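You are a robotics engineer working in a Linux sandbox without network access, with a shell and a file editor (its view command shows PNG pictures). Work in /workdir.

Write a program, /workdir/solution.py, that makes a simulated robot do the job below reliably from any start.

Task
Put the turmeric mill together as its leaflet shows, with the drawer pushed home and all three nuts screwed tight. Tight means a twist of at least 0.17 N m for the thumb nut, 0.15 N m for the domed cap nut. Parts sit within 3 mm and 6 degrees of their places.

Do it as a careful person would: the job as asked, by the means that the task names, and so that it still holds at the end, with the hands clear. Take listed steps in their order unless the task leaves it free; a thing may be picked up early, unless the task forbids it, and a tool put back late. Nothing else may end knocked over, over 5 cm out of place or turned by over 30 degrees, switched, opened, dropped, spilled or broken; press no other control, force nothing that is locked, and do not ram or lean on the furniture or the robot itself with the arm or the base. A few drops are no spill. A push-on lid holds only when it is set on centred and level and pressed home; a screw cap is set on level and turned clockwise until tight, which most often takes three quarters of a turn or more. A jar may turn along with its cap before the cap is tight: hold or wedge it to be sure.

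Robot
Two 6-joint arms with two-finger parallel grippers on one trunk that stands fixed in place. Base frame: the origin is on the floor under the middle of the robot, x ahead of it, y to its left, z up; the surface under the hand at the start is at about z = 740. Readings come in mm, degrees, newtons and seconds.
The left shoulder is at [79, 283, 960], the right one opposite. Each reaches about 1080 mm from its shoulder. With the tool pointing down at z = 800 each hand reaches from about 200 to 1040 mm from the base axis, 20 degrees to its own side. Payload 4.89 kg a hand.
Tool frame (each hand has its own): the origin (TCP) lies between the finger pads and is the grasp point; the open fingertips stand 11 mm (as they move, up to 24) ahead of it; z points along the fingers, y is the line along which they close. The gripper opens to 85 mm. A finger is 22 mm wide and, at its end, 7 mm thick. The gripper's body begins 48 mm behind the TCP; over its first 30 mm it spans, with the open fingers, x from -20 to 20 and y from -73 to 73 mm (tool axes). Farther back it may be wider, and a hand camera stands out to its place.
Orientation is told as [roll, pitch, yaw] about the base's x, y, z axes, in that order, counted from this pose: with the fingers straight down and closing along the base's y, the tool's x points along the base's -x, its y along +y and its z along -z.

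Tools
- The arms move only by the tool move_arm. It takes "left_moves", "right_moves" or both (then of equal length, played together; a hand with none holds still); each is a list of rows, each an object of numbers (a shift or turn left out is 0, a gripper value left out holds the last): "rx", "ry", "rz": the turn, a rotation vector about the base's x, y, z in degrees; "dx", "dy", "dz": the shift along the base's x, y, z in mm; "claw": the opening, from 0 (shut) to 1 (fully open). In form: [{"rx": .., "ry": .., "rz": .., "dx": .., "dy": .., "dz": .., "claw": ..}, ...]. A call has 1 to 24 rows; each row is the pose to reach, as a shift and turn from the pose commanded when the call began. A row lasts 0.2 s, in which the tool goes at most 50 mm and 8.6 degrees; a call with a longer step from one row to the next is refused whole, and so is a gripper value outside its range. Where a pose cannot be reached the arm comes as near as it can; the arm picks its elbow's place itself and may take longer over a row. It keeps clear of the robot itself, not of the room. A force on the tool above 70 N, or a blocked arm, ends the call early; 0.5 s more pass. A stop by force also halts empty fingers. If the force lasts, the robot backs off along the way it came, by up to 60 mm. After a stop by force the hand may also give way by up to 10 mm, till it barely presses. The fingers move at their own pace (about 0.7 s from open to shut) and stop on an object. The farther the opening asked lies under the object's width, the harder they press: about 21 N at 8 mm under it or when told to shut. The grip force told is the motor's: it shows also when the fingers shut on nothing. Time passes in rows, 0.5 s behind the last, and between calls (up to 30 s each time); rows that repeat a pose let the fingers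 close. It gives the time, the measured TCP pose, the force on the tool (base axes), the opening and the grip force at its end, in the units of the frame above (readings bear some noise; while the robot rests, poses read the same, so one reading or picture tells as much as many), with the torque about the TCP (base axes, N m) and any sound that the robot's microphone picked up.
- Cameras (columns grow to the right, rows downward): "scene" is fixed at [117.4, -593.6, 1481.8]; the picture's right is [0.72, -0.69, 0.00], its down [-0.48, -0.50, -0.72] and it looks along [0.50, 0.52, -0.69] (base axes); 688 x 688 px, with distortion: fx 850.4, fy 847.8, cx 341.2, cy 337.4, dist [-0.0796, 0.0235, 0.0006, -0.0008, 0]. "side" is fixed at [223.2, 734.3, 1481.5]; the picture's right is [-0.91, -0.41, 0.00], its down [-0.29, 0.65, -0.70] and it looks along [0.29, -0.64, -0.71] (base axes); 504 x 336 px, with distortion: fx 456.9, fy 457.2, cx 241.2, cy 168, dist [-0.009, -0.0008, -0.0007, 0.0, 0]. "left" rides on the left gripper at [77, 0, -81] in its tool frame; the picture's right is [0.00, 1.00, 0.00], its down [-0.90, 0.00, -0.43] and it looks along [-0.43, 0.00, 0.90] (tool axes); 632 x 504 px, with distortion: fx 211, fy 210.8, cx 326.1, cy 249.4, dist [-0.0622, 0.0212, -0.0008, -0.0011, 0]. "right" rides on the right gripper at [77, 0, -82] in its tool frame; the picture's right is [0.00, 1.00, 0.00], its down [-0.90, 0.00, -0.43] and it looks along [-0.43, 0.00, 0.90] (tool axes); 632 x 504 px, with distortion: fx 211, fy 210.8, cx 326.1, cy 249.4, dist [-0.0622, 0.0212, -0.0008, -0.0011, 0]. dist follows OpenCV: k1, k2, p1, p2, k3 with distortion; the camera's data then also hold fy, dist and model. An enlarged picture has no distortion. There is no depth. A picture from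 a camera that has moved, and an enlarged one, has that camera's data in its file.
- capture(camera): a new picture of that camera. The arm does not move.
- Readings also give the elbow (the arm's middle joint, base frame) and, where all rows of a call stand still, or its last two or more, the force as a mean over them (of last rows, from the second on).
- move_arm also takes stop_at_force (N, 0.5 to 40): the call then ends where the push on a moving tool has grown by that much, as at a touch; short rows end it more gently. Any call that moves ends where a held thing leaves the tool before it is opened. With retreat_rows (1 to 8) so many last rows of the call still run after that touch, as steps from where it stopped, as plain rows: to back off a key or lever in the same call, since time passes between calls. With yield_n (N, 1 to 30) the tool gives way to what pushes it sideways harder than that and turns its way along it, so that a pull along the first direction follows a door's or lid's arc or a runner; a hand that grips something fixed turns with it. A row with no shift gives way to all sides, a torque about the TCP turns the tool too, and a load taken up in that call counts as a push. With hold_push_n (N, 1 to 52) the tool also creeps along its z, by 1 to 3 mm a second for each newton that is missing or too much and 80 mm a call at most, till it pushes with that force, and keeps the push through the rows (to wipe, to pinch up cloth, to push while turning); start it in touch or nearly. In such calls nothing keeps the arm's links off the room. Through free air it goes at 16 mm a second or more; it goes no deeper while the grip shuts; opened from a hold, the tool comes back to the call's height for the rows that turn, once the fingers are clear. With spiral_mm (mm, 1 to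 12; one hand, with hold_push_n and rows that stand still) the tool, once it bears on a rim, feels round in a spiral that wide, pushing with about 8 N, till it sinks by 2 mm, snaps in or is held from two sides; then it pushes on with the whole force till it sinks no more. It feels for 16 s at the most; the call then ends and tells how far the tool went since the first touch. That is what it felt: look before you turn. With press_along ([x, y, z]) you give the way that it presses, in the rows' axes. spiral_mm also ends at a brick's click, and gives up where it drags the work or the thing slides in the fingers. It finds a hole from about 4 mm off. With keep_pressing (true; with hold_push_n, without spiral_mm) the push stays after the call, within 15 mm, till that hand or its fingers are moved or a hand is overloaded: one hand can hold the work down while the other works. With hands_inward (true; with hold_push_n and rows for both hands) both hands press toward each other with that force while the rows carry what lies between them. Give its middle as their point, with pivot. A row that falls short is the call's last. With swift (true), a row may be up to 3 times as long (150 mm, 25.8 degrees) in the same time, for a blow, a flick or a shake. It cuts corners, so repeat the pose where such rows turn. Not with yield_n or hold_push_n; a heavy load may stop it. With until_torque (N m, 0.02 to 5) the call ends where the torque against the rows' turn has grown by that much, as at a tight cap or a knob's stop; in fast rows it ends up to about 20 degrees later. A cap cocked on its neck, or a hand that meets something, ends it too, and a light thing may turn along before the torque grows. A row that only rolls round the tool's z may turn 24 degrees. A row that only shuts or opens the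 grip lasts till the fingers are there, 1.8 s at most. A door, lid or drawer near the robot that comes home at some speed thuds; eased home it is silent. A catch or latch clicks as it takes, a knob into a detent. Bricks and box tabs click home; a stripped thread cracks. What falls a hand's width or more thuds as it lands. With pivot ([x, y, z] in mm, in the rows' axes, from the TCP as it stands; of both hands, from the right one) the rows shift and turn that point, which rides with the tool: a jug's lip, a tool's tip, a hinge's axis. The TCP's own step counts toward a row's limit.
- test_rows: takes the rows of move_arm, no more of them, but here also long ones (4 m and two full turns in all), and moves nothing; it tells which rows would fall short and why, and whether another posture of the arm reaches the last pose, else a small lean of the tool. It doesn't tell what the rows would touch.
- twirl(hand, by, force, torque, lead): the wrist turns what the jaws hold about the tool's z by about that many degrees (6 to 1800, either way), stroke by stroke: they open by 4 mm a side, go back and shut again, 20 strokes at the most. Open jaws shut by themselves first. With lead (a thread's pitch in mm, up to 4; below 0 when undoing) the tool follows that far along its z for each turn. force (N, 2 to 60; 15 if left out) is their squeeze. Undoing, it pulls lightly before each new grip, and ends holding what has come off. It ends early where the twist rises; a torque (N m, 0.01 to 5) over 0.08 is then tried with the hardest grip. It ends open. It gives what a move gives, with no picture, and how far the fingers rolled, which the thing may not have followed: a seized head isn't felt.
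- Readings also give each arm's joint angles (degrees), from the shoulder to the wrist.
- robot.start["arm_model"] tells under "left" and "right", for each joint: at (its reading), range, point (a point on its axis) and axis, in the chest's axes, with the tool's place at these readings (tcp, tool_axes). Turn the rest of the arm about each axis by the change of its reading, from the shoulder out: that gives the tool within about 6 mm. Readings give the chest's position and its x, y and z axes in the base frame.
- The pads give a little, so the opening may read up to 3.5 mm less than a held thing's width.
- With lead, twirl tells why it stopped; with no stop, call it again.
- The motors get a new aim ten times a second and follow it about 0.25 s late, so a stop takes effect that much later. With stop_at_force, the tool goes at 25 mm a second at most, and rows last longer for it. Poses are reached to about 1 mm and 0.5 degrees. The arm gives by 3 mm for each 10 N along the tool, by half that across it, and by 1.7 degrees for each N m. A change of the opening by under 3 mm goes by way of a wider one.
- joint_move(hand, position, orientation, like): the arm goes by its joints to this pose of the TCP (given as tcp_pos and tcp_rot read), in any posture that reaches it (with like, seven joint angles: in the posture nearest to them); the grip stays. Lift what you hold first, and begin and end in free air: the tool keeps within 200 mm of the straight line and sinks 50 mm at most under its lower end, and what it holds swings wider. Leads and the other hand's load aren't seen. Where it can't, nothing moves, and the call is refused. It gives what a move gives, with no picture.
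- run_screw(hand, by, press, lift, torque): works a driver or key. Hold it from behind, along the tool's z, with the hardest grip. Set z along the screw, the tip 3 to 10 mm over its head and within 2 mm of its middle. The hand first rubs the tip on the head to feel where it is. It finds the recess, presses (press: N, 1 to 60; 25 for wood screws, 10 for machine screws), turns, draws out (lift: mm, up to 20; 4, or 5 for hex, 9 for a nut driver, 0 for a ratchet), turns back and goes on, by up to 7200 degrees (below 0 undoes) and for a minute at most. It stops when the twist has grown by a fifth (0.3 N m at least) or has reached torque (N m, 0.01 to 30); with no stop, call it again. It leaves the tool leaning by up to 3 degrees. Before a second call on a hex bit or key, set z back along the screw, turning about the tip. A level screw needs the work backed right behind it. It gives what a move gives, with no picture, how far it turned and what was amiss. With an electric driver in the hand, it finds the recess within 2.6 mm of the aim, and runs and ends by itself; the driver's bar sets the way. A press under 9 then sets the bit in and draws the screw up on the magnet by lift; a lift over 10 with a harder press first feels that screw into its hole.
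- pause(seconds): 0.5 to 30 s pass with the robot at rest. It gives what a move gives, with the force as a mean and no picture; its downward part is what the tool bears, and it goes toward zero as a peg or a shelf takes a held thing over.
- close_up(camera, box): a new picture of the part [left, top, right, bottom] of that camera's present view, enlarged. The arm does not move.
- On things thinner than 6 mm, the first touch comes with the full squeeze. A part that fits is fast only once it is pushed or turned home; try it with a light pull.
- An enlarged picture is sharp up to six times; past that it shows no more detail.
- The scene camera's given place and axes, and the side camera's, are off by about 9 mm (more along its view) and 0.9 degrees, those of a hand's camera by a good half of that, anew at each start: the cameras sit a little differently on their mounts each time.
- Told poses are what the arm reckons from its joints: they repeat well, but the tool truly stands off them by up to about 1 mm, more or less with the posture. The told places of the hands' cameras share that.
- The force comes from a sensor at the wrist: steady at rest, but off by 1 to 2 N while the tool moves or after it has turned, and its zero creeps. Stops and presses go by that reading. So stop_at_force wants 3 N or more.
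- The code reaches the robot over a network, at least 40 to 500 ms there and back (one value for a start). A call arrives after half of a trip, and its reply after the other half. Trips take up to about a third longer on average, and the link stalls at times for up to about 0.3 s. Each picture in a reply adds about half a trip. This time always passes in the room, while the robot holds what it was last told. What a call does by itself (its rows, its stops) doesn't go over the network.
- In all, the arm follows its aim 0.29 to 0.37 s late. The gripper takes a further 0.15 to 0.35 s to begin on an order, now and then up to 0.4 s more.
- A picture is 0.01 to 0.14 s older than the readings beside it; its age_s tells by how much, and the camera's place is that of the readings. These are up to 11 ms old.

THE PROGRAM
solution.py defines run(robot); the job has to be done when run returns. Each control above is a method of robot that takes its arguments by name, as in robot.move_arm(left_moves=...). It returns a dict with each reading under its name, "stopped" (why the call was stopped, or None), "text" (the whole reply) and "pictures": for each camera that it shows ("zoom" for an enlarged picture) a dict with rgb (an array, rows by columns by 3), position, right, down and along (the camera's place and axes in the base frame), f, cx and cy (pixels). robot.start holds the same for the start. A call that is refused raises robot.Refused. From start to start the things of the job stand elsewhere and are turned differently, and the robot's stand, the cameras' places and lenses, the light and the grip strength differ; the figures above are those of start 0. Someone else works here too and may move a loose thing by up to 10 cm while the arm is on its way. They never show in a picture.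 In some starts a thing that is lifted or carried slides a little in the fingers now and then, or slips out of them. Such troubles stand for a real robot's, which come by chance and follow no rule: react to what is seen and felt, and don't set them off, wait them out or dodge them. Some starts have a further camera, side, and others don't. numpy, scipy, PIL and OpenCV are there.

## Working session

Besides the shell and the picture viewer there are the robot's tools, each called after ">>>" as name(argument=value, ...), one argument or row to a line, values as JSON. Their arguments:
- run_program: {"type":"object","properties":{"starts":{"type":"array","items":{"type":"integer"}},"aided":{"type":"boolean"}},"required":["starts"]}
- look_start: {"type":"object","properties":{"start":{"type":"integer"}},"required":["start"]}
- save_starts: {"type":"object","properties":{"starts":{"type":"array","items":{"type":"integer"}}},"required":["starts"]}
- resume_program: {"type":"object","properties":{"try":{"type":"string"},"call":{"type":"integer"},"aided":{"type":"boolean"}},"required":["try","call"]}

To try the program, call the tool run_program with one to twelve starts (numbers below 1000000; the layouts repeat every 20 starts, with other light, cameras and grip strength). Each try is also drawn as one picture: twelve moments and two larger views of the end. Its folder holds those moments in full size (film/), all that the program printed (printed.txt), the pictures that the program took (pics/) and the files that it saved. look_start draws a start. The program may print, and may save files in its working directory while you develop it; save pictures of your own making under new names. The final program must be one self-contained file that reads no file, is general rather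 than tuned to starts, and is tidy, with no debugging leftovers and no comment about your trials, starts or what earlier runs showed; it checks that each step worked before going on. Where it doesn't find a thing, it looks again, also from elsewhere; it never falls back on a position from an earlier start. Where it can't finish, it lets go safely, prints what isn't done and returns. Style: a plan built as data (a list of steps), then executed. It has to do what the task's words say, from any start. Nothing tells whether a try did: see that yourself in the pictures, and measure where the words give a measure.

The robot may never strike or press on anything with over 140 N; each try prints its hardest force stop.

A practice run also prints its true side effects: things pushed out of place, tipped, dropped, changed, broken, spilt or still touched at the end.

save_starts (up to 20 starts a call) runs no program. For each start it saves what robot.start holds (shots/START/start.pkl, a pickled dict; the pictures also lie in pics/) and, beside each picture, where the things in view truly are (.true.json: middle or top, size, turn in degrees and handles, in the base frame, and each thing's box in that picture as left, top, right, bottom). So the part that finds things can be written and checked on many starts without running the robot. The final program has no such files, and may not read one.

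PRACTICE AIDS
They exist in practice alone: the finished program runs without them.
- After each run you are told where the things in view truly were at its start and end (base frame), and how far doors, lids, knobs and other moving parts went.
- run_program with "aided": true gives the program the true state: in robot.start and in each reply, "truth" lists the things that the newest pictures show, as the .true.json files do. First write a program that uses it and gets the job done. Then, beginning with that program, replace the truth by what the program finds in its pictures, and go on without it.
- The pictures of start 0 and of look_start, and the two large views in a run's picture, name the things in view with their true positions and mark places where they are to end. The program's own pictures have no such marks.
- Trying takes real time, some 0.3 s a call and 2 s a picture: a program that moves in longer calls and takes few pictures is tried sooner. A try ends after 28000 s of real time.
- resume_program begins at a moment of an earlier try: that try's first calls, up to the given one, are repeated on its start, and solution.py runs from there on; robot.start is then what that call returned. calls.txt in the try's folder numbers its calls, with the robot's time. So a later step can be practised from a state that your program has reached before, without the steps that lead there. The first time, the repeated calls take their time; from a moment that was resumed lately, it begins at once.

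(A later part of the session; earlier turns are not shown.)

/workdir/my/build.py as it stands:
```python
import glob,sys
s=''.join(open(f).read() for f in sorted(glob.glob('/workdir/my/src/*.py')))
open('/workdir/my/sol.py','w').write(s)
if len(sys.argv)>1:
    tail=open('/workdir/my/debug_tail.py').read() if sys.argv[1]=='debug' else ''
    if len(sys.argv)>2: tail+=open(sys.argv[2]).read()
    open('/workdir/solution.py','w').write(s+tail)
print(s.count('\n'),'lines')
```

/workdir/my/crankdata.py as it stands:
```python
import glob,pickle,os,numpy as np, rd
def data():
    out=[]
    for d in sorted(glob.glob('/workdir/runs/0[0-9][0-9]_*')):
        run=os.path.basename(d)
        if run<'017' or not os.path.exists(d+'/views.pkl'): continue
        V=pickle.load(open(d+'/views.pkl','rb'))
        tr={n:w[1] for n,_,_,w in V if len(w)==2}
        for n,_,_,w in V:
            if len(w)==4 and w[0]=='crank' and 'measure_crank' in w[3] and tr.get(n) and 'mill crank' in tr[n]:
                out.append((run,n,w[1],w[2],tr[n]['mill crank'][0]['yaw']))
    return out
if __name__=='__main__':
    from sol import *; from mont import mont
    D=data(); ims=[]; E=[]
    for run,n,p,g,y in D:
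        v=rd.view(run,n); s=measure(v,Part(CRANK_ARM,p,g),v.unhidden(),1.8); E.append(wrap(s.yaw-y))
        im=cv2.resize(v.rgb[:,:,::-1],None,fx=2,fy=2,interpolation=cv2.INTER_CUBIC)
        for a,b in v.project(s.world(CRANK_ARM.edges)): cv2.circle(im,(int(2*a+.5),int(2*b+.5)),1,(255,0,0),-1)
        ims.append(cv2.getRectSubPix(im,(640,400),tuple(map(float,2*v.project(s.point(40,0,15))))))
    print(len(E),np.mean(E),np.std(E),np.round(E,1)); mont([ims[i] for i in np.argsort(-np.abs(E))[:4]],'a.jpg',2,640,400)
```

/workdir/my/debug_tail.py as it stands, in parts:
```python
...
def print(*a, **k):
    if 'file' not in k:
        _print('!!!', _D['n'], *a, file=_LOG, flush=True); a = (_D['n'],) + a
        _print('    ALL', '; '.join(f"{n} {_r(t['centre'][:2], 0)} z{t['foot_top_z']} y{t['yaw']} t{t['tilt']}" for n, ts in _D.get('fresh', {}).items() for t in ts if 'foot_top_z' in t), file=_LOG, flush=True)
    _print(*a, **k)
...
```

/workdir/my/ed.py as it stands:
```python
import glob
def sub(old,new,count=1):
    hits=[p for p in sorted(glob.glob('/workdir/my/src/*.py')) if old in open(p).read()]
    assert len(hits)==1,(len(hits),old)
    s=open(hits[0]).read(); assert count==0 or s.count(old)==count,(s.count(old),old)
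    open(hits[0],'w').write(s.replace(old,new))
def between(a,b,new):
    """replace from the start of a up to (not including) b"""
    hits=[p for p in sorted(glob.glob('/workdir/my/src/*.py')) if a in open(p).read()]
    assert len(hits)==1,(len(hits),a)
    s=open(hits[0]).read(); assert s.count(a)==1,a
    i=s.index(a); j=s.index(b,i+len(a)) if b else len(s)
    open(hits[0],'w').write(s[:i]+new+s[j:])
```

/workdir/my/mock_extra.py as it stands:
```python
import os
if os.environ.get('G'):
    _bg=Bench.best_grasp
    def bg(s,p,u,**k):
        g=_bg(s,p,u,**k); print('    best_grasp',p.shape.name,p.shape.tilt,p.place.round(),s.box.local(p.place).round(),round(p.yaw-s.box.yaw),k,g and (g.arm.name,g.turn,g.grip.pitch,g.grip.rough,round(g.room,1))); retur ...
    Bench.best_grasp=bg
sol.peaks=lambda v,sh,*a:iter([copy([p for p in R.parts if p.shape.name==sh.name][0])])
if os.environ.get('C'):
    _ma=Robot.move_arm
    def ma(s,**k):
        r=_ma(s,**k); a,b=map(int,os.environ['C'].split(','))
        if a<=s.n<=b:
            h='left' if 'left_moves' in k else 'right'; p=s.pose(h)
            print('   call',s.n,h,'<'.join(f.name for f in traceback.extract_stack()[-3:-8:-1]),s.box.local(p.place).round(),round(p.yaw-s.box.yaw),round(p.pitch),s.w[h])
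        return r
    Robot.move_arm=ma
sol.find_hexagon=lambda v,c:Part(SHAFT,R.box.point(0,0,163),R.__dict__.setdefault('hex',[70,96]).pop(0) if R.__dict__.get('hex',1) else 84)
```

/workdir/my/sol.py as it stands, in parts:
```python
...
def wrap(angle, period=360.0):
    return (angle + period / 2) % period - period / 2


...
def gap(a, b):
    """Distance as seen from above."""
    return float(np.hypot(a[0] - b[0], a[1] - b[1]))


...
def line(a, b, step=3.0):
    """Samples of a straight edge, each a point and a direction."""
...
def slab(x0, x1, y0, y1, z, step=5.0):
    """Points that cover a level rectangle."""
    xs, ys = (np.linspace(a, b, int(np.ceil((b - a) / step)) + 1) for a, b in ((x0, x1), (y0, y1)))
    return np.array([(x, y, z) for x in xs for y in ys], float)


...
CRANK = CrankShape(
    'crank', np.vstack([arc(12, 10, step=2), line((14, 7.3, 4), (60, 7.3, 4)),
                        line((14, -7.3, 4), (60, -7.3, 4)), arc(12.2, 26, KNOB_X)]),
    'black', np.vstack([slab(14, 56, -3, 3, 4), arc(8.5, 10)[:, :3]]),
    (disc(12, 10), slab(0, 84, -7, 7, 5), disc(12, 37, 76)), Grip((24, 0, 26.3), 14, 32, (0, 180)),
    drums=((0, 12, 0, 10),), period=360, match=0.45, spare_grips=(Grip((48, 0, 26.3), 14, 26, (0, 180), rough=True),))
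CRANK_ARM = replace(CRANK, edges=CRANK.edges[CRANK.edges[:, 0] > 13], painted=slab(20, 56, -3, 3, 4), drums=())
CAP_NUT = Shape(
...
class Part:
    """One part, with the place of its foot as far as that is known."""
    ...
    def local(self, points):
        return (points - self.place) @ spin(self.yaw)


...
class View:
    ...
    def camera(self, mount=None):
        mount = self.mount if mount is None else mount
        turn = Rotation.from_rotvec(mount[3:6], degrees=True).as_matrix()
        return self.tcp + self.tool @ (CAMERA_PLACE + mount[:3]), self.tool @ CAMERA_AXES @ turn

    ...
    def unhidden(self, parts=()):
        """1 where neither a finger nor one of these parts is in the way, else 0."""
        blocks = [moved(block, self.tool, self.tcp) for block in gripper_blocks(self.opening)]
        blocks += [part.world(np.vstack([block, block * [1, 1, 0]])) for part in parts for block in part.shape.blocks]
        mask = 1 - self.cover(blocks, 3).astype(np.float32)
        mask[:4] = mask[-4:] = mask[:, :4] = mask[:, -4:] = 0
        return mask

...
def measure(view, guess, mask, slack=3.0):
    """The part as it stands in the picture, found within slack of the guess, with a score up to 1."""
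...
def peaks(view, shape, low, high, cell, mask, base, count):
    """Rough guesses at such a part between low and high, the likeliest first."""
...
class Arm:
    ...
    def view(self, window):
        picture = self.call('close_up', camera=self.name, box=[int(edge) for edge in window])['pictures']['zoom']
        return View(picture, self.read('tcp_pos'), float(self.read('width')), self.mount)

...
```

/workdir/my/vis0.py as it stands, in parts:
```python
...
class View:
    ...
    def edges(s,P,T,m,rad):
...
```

View /workdir/my/a.jpg

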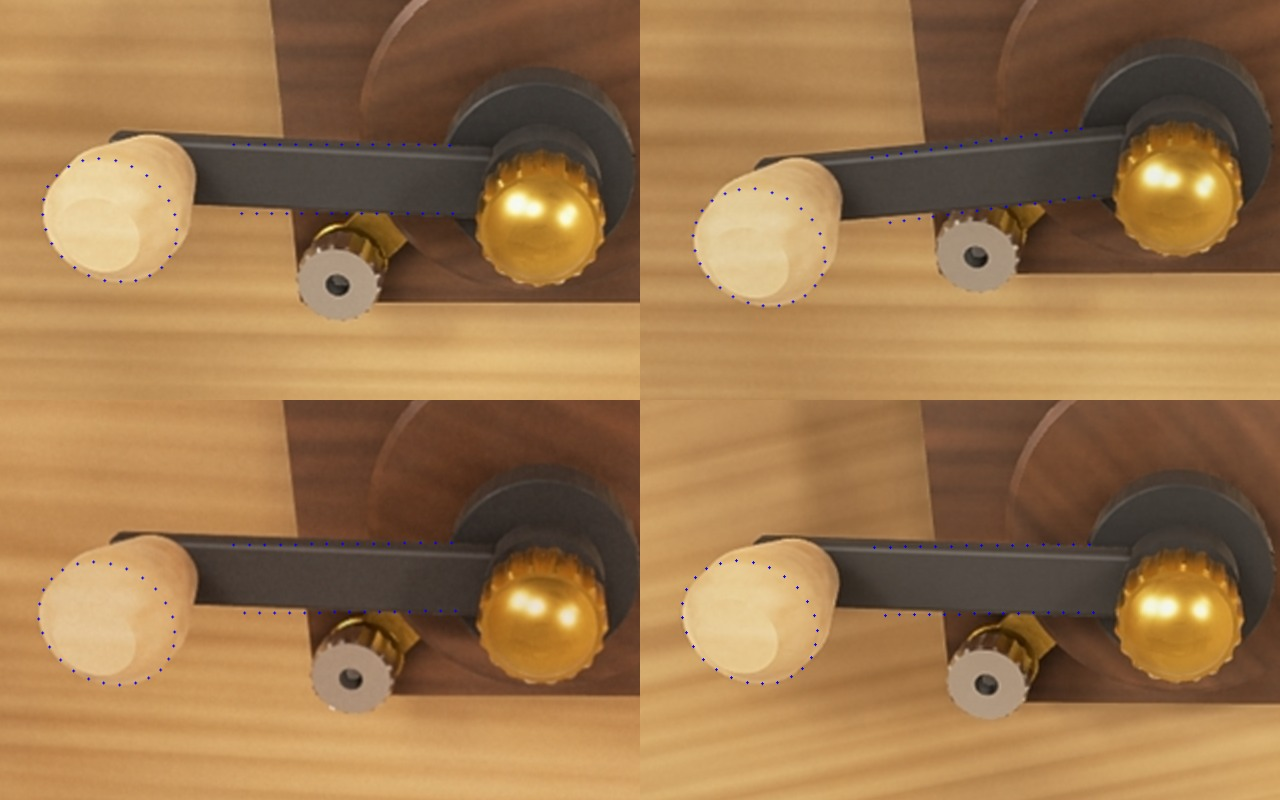

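```bash
cd /workdir/my; cat src/40_arm.py
```

```text
# ---------------------------------------------------------------- the arms

FAST, GENTLE, CAREFUL = 45.0, 5.0, 2.0    # mm to a row
ARM_SPAN = 817.0
WRIST_TWIST = 166.0
MOST_ROWS = 24
UNDER_JOINT = disc(65, -58, step=18)


@dataclass(frozen=True)
class Pose:
    """A pose of a hand. Its camera trails the heading yaw; a positive pitch points the fingers that way."""
    place: np.ndarray
    yaw: float
    pitch: float = 0.0

    @cached_property
    def turn(self):
        return Rotation.from_euler('xyz', [0, -self.pitch, self.yaw], degrees=True)

    @cached_property
    def tool(self):
        return self.turn.as_matrix() * [-1, 1, -1]

    def shifted(self, shift):
        return replace(self, place=self.place + shift)

    def at(self, z):
        return replace(self, place=at_height(self.place, z))

    def toward(self, goal, share):
        return Pose(self.place + (goal.place - self.place) * share, self.yaw + (goal.yaw - self.yaw) * share,
                    self.pitch + (goal.pitch - self.pitch) * share)

    def angle_to(self, goal):
        return float(np.hypot(goal.yaw - self.yaw, goal.pitch - self.pitch))

    def steps_to(self, goal, step):
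        count = int(max(np.linalg.norm(goal.place - self.place) / step, self.angle_to(goal) / 7.8)) + 1
        return [self.toward(goal, (k + 1) / count) for k in range(count)]


@dataclass
class Hold:
    """A part in the fingers: its foot from the TCP, in axes that turn with the hand, and its yaw from the hand's."""
    part: Part
    offset: np.ndarray
    turn: float
    pitch: float
    rough: bool = False

    @classmethod
    def of(cls, part, pose):
        return cls(part, (part.place - pose.place) @ spin(pose.yaw), part.yaw - pose.yaw, pose.pitch)

    def part_at(self, pose):
        return Part(self.part.shape, pose.place + spin(pose.yaw) @ self.offset, pose.yaw + self.turn)

    def pose_for(self, place, yaw):
        """The hand's pose that gives the part this place and yaw."""
        return Pose(place - spin(yaw - self.turn) @ self.offset, yaw - self.turn, self.pitch)

    def body(self, pose):
        solid = self.part.shape.solid
        points = moved(np.vstack([solid, solid * [1, 1, 0]]), spin(self.turn), self.offset)
        return moved(points, replace(pose, pitch=pose.pitch - self.pitch).turn.as_matrix(), pose.place)

    def tipped(self):
        """The same hold on a fallen part, once the hand has leaned over to turn it toward upright."""
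        shape = self.part.shape
        angle = shape.next_tilt - shape.tilt
        waist = Pose(None, 0, angle).turn.apply(self.offset + shape.round.waist_height(shape.tilt) * UP)
        foot = waist + spin(self.turn) @ at_height(shape.foot, -shape.round.waist_height(shape.next_tilt))
        return Hold(Part(fallen(shape.upright, shape.next_tilt)), foot, self.turn - shape.lean, self.pitch + angle)


class Arm:
    """One arm with its gripper and camera. Keeps track of the pose that it was last told to take."""

    def __init__(self, robot, name, readings):
        self.robot, self.name, self.readings = robot, name, readings
        self.side = 1 if name == 'left' else -1
        self.shoulder = np.array(readings['chest position']) + robot.start['arm_model'][name]['point'][0]
        self.mount, self.table = np.zeros(6), TABLE
        self.hold, self.opening, self.parked, self.busy = None, FULL_OPEN, False, False
        self.lens = robot.start['pictures'][name]
        self.aim, self.turn = None, None
        self.adopt_pose()

    def read(self, what):
        return np.array(self.readings[f'{self.name}_{what}'], float)

    def call(self, control, **arguments):
        try:
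            reply = getattr(self.robot, control)(**arguments)
        except self.robot.Refused as refusal:
            raise Trouble(f'the robot refused {control}: {refusal}') from refusal
        self.readings.update(reply)
        return reply

    def measured_turn(self):
        return Rotation.from_euler('xyz', self.read('tcp_rot'), degrees=True)

    def measured(self):
        """The pose that the arm reads, with the yaw counted through whole turns as the wrist stands."""
        _, pitch, yaw = self.read('tcp_rot')
        joints = self.read('joint angles')
        rough = self.side * (joints[-1] - joints[0])
        return Pose(self.read('tcp_pos'), rough + wrap(yaw - rough), -pitch)

    def adopt_pose(self):
        self.aim, self.turn = self.measured(), self.measured_turn()

    def wrist(self, pose):
        """The arm's bearing in this pose, the way that its last link points, and the ends of its wrist's links."""
        last = pose.place - 242 * pose.tool[:, 2]
        reach = last - self.shoulder
        azimuth = bearing(reach) + self.side * np.degrees(np.arcsin(134 / max(np.hypot(*reach[:2]), 135)))
        across = heading(azimuth + 90)
        outward = np.cross(pose.tool[:, 2], across)
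        outward /= np.linalg.norm(outward)
        return azimuth, outward, (last, last - 100 * outward, last - 100 * outward + self.side * 134 * across)

    def posture(self, pose):
        """How much stretch the arm has left in this pose, its bearing, and how far its wrist is twisted."""
        azimuth, outward, links = self.wrist(pose)
        twist = bearing(-pose.tool[:, 0] @ np.column_stack([outward, np.cross(outward, pose.tool[:, 2])]))
        return ARM_SPAN - np.linalg.norm(links[-1] - self.shoulder), azimuth, twist

    def reaches(self, pose):
        stretch, _, twist = self.posture(pose)
        return (8 < stretch < 620 and abs(twist) < WRIST_TWIST and self.side * pose.place[1] > -240
                and self.wrist(pose)[2][-1][2] > TABLE + 110)

    def unwound(self, pose):
        """The same pose, with the yaw counted as the wrist has to take it."""
        _, azimuth, twist = self.posture(pose)
        return replace(pose, yaw=azimuth + twist + wrap(pose.yaw - azimuth - twist))

    def within_reach(self, pose):
        inward = heading(bearing(self.shoulder - pose.place))
        while self.posture(pose)[0] < 5 and gap(pose.place, self.shoulder) > 400:
            pose = pose.shifted(3 * inward)
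        return pose

    def hull(self, pose, opening):
        """Points on the hand in this pose, and under the wrist if the hand leans so far that the wrist is low."""
        points = [moved(hand_points(round(opening)), pose.tool, pose.place)]
        if abs(pose.pitch) > 40:
            points += [UNDER_JOINT + joint for joint in self.wrist(pose)[2]]
        return np.vstack(points)

    def body(self, pose, opening=None):
        """Points on the hand in this pose, and on what it holds."""
        points = self.hull(pose, self.opening if opening is None else opening)
        return points if self.hold is None else np.vstack([points, self.hold.body(pose)])

    def rows(self, poses, opening=None):
        grip = {} if opening is None else {'claw': opening / FULL_OPEN}
        steps = [np.r_[pose.place - self.aim.place, (pose.turn * self.turn.inv()).as_rotvec(degrees=True)]
                 for pose in poses]
        return [dict(zip(('dx', 'dy', 'dz', 'rx', 'ry', 'rz'), map(float, step)), **grip) for step in steps]

    def arrive(self, pose, free):
        """Notes the new aim. In free air the readings wear away what the bookkeeping has got wrong."""
        share = 0.3 if free else 0.0
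        error = (self.measured_turn() * pose.turn.inv()).as_rotvec()
        miss = self.read('tcp_pos') - pose.place
        if np.linalg.norm(miss) > 12 or np.degrees(np.linalg.norm(error)) > 5:
            self.adopt_pose()
            raise Trouble(f'the {self.name} arm fell short')
        self.aim, self.turn = pose.shifted(share * miss), Rotation.from_rotvec(share * error) * pose.turn

    def halted(self, goal):
        """Notes where a stop has left the aim, which is on the way to the goal unless the hand gave way."""
        now = self.measured()
        way = (goal.place - self.aim.place) / (np.linalg.norm(goal.place - self.aim.place) + 1e-9)
        on_way = self.aim.place + way * ((now.place - self.aim.place) @ way)
        if np.linalg.norm(now.place - on_way) < 1.2 and self.aim.angle_to(goal) < 0.7:
            self.aim = replace(self.aim, place=on_way)
        else:
            self.adopt_pose()

    def check_hold(self, since):
        if self.hold and self.read('width') < (7 if self.hold.rough else self.hold.part.shape.grip.width - 7):
            part, self.hold = self.hold.part, None
            part.lose((since + self.read('tcp_pos')) / 2)
            raise Trouble(f'the {part.shape.name} has slipped out of the fingers')

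    def move(self, *goals, step=FAST, opening=None, feel=None):
        """Goes through the goals in straight lines. With feel it stops at that force, and tells whether it did."""
        poses = [self.aim]
        for goal in goals:
            poses += poses[-1].steps_to(goal, step) + [goal] * (step == FAST)
        poses = [self.within_reach(pose) for pose in poses[1:]]
        guard = {} if feel is None else {'stop_at_force': feel}
        self.parked = False
        self.opening = self.opening if opening is None else opening
        for first in range(0, len(poses), MOST_ROWS):
            batch, since = poses[first:first + MOST_ROWS], self.aim.place
            stopped = self.call('move_arm', **{f'{self.name}_moves': self.rows(batch, opening)}, **guard)['stopped']
            if stopped:
                self.halted(batch[-1])
            else:
                self.arrive(batch[-1], free=step == FAST and first + MOST_ROWS >= len(poses))
            self.check_hold(since)
            if stopped and feel is None:
                raise Trouble(f'the {self.name} arm was stopped: {stopped}')
            if stopped:
                return True
        return False

    def open(self, opening):
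        self.hold, self.opening = None, opening
        self.call('move_arm', **{f'{self.name}_moves': [{'claw': opening / FULL_OPEN}]})

    def shut(self):
        self.call('move_arm', **{f'{self.name}_moves': [{'claw': 0.0}]})
        self.opening = float(self.read('width'))
        return self.opening

    def roll(self, goal, opening, step=23.5, torque=None):
        """Sets the fingers, shifts the upright hand to the goal and turns it. Tells whether the torque stopped it."""
        angle, way = goal.yaw - self.aim.yaw, goal.place - self.aim.place
        count, shift = int(abs(angle) / step) + 1, dict(zip(('dx', 'dy', 'dz'), map(float, way)))
        rows = [{'claw': opening / FULL_OPEN}] + [shift] * 2 * bool(np.linalg.norm(way) > 1)
        rows += [dict(shift, rz=float(angle * k / count)) for k in range(1, count + 1)]
        guard = {} if torque is None else {'until_torque': torque}
        stopped = self.call('move_arm', **{f'{self.name}_moves': rows}, **guard)['stopped']
        self.hold, self.opening = None, float(self.read('width'))
        if stopped:
            self.call('pause', seconds=0.5)
            self.adopt_pose()
            if torque is None or 'torque' not in stopped:
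                raise Trouble(f'the {self.name} hand was stopped: {stopped}')
        else:
            self.aim = replace(self.aim, place=goal.place, yaw=goal.yaw)
            self.turn = Rotation.from_euler('z', angle, degrees=True) * self.turn
        return bool(stopped)

    def twist(self, readings=1):
        """The torque about the upright that the wrist feels, as the mean of so many readings."""
        twists = [self.read('ft_torque')[2]]
        while len(twists) < readings:
            self.call('pause', seconds=0.5)
            twists.append(self.read('ft_torque')[2])
        return float(np.mean(twists))

    def view(self, window):
        picture = self.call('close_up', camera=self.name, box=[int(edge) for edge in window])['pictures']['zoom']
        return View(picture, self.read('tcp_pos'), float(self.read('width')), self.mount)

    def look_at(self, points):
        """A picture, enlarged so far that it just holds these points."""
        pose = self.measured()
        seen = (points - pose.place - pose.tool @ (CAMERA_PLACE + self.mount[:3])) @ pose.tool @ CAMERA_AXES
        size = np.array(self.lens['rgb'].shape[1::-1])
        pixels = seen[:, :2] / np.maximum(seen[:, 2:], 5) * self.lens['f'] + [self.lens['cx'], self.lens['cy']]
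        low, high = np.clip(pixels.min(0) - 8, 0, size), np.clip(pixels.max(0) + 8, 0, size)
        span = size * np.clip(((high - low) / size).max(), 0.2, 0.9)
        corner = np.clip((low + high - span) / 2, 0, size - span)
        return self.view([*corner, *(corner + span)])


def move_both(goals, opening=None):
    """Moves several arms at once through free air, each straight to its goal."""
    count = max(len(arm.aim.steps_to(goal, FAST)) for arm, goal in goals.items())
    starts = {arm: arm.aim for arm in goals}
    for first in range(0, count + 1, MOST_ROWS):
        shares = np.minimum(np.arange(first + 1, min(first + MOST_ROWS, count + 1) + 1) / count, 1)
        paths = {arm: [starts[arm].toward(goal, share) for share in shares] for arm, goal in goals.items()}
        rows = {f'{arm.name}_moves': arm.rows(path, opening) for arm, path in paths.items()}
        stopped = next(iter(goals)).call('move_arm', **rows)['stopped']
        for arm, path in paths.items():
            arm.parked, arm.opening = False, arm.opening if opening is None else opening
            arm.adopt_pose() if stopped else arm.arrive(path[-1], free=shares[-1] == 1)
        if stopped:
            raise Trouble(f'the arms were stopped: {stopped}')
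```

```bash
cd /workdir/my; cat > t21.py <<'EOF'
import crankdata, rd, numpy as np
from sol import *
D=crankdata.data()
V=[(rd.view(run,n),p,g,y) for run,n,p,g,y in D]
def fit(v,p,g,half,zn,zf,x0,x1,spread,reaches):
    side=np.sign(Part(CRANK,p,g).local(v.camera()[0])[1])
    e=np.vstack([line((x0,half*side,zn),(x1,half*side,zn),1.5),line((x0,-half*side,zf),(x1,-half*side,zf),1.5)])
    m=v.unhidden()
    sh=replace(CRANK,edges=e,painted=slab(20,56,-3,3,4),drums=())
    s=measure(v,Part(sh,p,g),m,1.8)
    return s
for half,zn,zf,x0,x1 in [(7.3,4,4,20,62),(7,0,5,22,64),(7,0.5,4.5,22,64),(7,1,4,24,62),(7.3,4,4,24,62)]:
    S=[fit(v,p,g,half,zn,zf,x0,x1,3,None) for v,p,g,y in V]
    E=np.array([wrap(s.yaw-y) for s,(v,p,g,y) in zip(S,V)])
    print(half,zn,zf,x0,x1,E.mean().round(2),E.std().round(2),np.abs(E).max().round(2),'score',np.min([s.score for s in S]).round(2),np.mean([s.score for s in S]).round(2),'gap',np.max([gap(s.place,p) for s,(v,p,g,y) in zip(S,V)]).round(1))
EOF
python3 t21.py
```

```text
7.3 4 4 20 62 0.04 0.47 1.24 score 0.62 0.9 gap 2.6
7 0 5 22 64 0.12 0.56 1.55 score 0.58 0.89 gap 2.4
7 0.5 4.5 22 64 0.01 0.38 1.08 score 0.59 0.9 gap 2.6
7 1 4 24 62 -0.03 0.36 1.3 score 0.6 0.9 gap 2.3
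7.3 4 4 24 62 0.04 0.48 1.99 score 0.62 0.91 gap 2.6
```

```bash
cd /workdir/my; python3 - <<'EOF'
from ed import *
sub("CRANK_ARM = replace(CRANK, edges=CRANK.edges[CRANK.edges[:, 0] > 13], painted=slab(20, 56, -3, 3, 4), drums=())",
"CRANK_ARM = replace(CRANK, edges=np.vstack([line((20, y, 4), (62, y, 4), 1.5) for y in (7.3, -7.3)]),\n                    painted=slab(20, 56, -3, 3, 4), drums=())")
EOF
python3 build.py; cat > t21.py <<'EOF'
import crankdata, rd, numpy as np
from sol import *
D=crankdata.data()
E=[];G=[];S=[]
for run,n,p,g,y in D:
    v=rd.view(run,n); m=v.unhidden()
    guess=next(peaks(v,CRANK_ARM,p[:2]-2,p[:2]+2,1.0,m,p[2],1),None)
    G.append(wrap(guess.yaw-y) if guess else 999)
    s=measure(v,Part(CRANK_ARM,p,guess.yaw),m,1.8); E.append(wrap(s.yaw-y)); S.append((s.score,gap(s.place,p)))
print(np.abs(G).max(),np.std(G),np.mean(E),np.std(E),np.abs(E).max(),np.min(S,0),np.max(S,0))
EOF
python3 t21.py
```

```text
1973 lines
3.4822417849758835 1.1744818350351354 -0.023527558070998978 0.5003680845032754 1.4741631656779646 [0.62724899 0.05687886] [1.         2.54720632]
```

```bash
cd /workdir/my; timeout 500 python3 mock.py 0 5 10 2>&1 | tail -8; python3 build.py debug; cp -r src src_run023; cat debug_tail.py | head -80
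```

```text
== 0 The mill is put together.
   clock 706 calls 375 picks 11 cpu 11 {'screw the firs|hand-hopper': (3.5, 160), 'screw the seco|hand-hopper': (3.5, 235), 'put the crank |hand-collar': (3.5, 298)}
== 5 The mill is put together.
   clock 731 calls 375 picks 11 cpu 9 {'set the ring b|hand-box': (3.8, 62), 'screw the firs|hand-hopper': (3.5, 159), 'screw the seco|hand-hopper': (3.5, 234)}
== 10 The mill is put together.
   clock 722 calls 379 picks 11 cpu 11 {'set the ring b|hand-box': (3.8, 65), 'screw the firs|hand-hopper': (3.5, 164), 'screw the seco|hand-hopper': (3.5, 241), 'put the crank |hand-collar': (3.9, 303)}
1973 lines


# ======================================================================= DEBUG (not in the final file)
import pickle as _pk, sys as _sys, time as _time, io as _io, base64 as _b64, traceback as _tb
_LOG = open('log.txt', 'w'); _D = dict(n=0, truth={}, fresh={}, views=[], stop=None, resume=None, clock=0, inner=0, step='')
_NAMES = {'box': 'mill box', 'drawer': 'mill drawer', 'hopper': 'mill hopper', 'lid': 'hopper lid', 'collar': 'grind collar', 'crank': 'mill crank', 'cap nut': 'domed cap nut'}
def _log(*a):
    print(*a, file=_LOG, flush=True)
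def _r(v, k=1):
    return np.round(np.asarray(v, float), k).tolist()
def _where():
    f, out = _sys._getframe(2), []
    while f:
        if f.f_code.co_name not in ('call', 'attempt', '_attempt', 'run', '_run', '<module>', '<genexpr>', 'wrapped') and 'Pose' in f.f_globals:
            out.append(f.f_code.co_name)
        f = f.f_back
    return '<'.join(out[:4])
class _Proxy:
    def __init__(s, robot):
        s._r, s.start, s.Refused = robot, robot.start, robot.Refused
    def __getattr__(s, name):
        def wrapped(**kw):
            where = _where()
            try:
                r = getattr(s._r, name)(**kw)
            except s.Refused as e:
                _log('REFUSED', name, where, e); raise
            _D['n'] += 1; _D['clock'] = r.get('clock', _D['clock'])
            if 'truth' in r:
                fresh = {}
                for t in r['truth']: fresh.setdefault(t['name'], []).append(t)
                _D['truth'].update(fresh); _D['fresh'] = fresh
            hands = [h for h in ('left', 'right') if h + '_moves' in kw or kw.get('hand') == h] or (['left', 'right'] if name == 'pause' else [])
            if name == 'close_up' or name == 'capture':
                _log(_D['n'], name, kw, where)
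            for h in hands:
                rows = kw.get(h + '_moves', [])
                extra = [l[:110] for l in r['text'].split('\n') if not l.startswith(('left_', 'right_', 'clock', 'chest', 'left j', 'right j'))]
                _log(_D['n'], r['clock'], h[0], where, len(rows), {k: v for k, v in kw.items() if not k.endswith('moves')} or '', r[h + '_tcp_pos'], r[h + '_tcp_rot'], 'F', r[h + '_contact_force'], 'T', r[h + '_ft_torque'], 'w', r[h + '_width'], r[h + '_gripper_force'], 'STOP' if r['stopped'] else '', extra or '')
                arm = _D.get('job') and _D['job'].arms[h == 'right']
                if arm and arm.hold and 'truth' in r:
                    e = _truth(arm.hold.part_at(Pose(np.array(r[h + '_tcp_pos']), r[h + '_tcp_rot'][2])))
                    if e: _log('      held', e)
                if 'truth' in r and _D['step'].startswith(('screw', 'point', 'put the crank')) and 'roll' in where or 'hand_over' in where:
                    names = ['thumb nut'] if 'thumb' in _D['step'] else ['burr shaft', 'mill crank', 'domed cap nut']
                    _log('      T', ' | '.join(f"{t['name'][-5:]} {t['yaw']:.0f} z{t['foot_top_z'][0]:.0f} t{t['tilt']}" for n in names for t in _D['fresh'].get(n, [])))
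            return r
        return wrapped
def _truth(part):
    ts = _D.get('fresh', {}).get(_NAMES.get(part.shape.name, part.shape.name))
    if not ts: return ''
    def foot(t):
        p = at_height(t['centre'], t['foot_top_z'][0]) - (38.5 * heading(t['yaw']) if part.shape is CRANK else 0)
        return p, t
    p, t = min(map(foot, ts), key=lambda o: gap(o[0], part.place))
    dy = wrap(part.yaw - t['yaw'] - 45 * (part.shape is HOPPER), part.shape.period) if part.shape.period else 0
    return f"ERR {_r(part.place - p)} yaw {dy:.1f} tilt {t['tilt']}"
def _wrap(name, show):
    inner = globals()[name]
    def wrapped(*a, **k):
        _D['inner'] += 1
        try: out = inner(*a, **k)
        finally: _D['inner'] -= 1
        if not _D['inner']: _log('   ', name, show(a, out))
        return out
    globals()[name] = wrapped
def _part(p):
    return 'None' if p is None else f'{p.shape.name} {_r(p.place)} yaw {p.yaw:.1f} score {p.score:.2f} {_truth(p)}'
def _keep(view, what):
    _D['views'].append((view.number, {k: v for k, v in vars(view).items() if k in ('focal', 'middle', 'tool', 'tcp', 'opening')}, view.mount.copy(), what))
_wrap('measure', lambda a, o: (_keep(a[0], (a[1].shape.name, a[1].place.copy(), a[1].yaw, _where())), f'{_part(o)} moved {_r(o.place - a[1].place)} {o.yaw - a[1].yaw:.1f}')[1])
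_wrap('find_part', lambda a, o: a[1].name + ' -> ' + _part(o))
_wrap('find_resting', lambda a, o: f'view {a[0].number} {a[1].name} -> tilt {o and o.shape.tilt} ' + _part(o))
_wrap('find_hexagon', lambda a, o: f"{o and (_r(o.place), round(o.yaw % 60, 1))} true {_D['truth'].get('burr shaft', [{'yaw': 0}])[0]['yaw'] % 60}")
_wrap('find_box', lambda a, o: _part(o))
_wrap('calibrate', lambda a, o: f'{_r(o[0], 2)} {_part(o[1])}')
_wrap('opening_contrast', lambda a, o: f'{a[1].yaw:.0f} {o:.2f} {_truth(a[1])}')
_view = Arm.view
def _v(self, window):
    v = _view(self, window); v.number = _D['n']; _keep(v, (self.name, _D.get('fresh'))); return v
```

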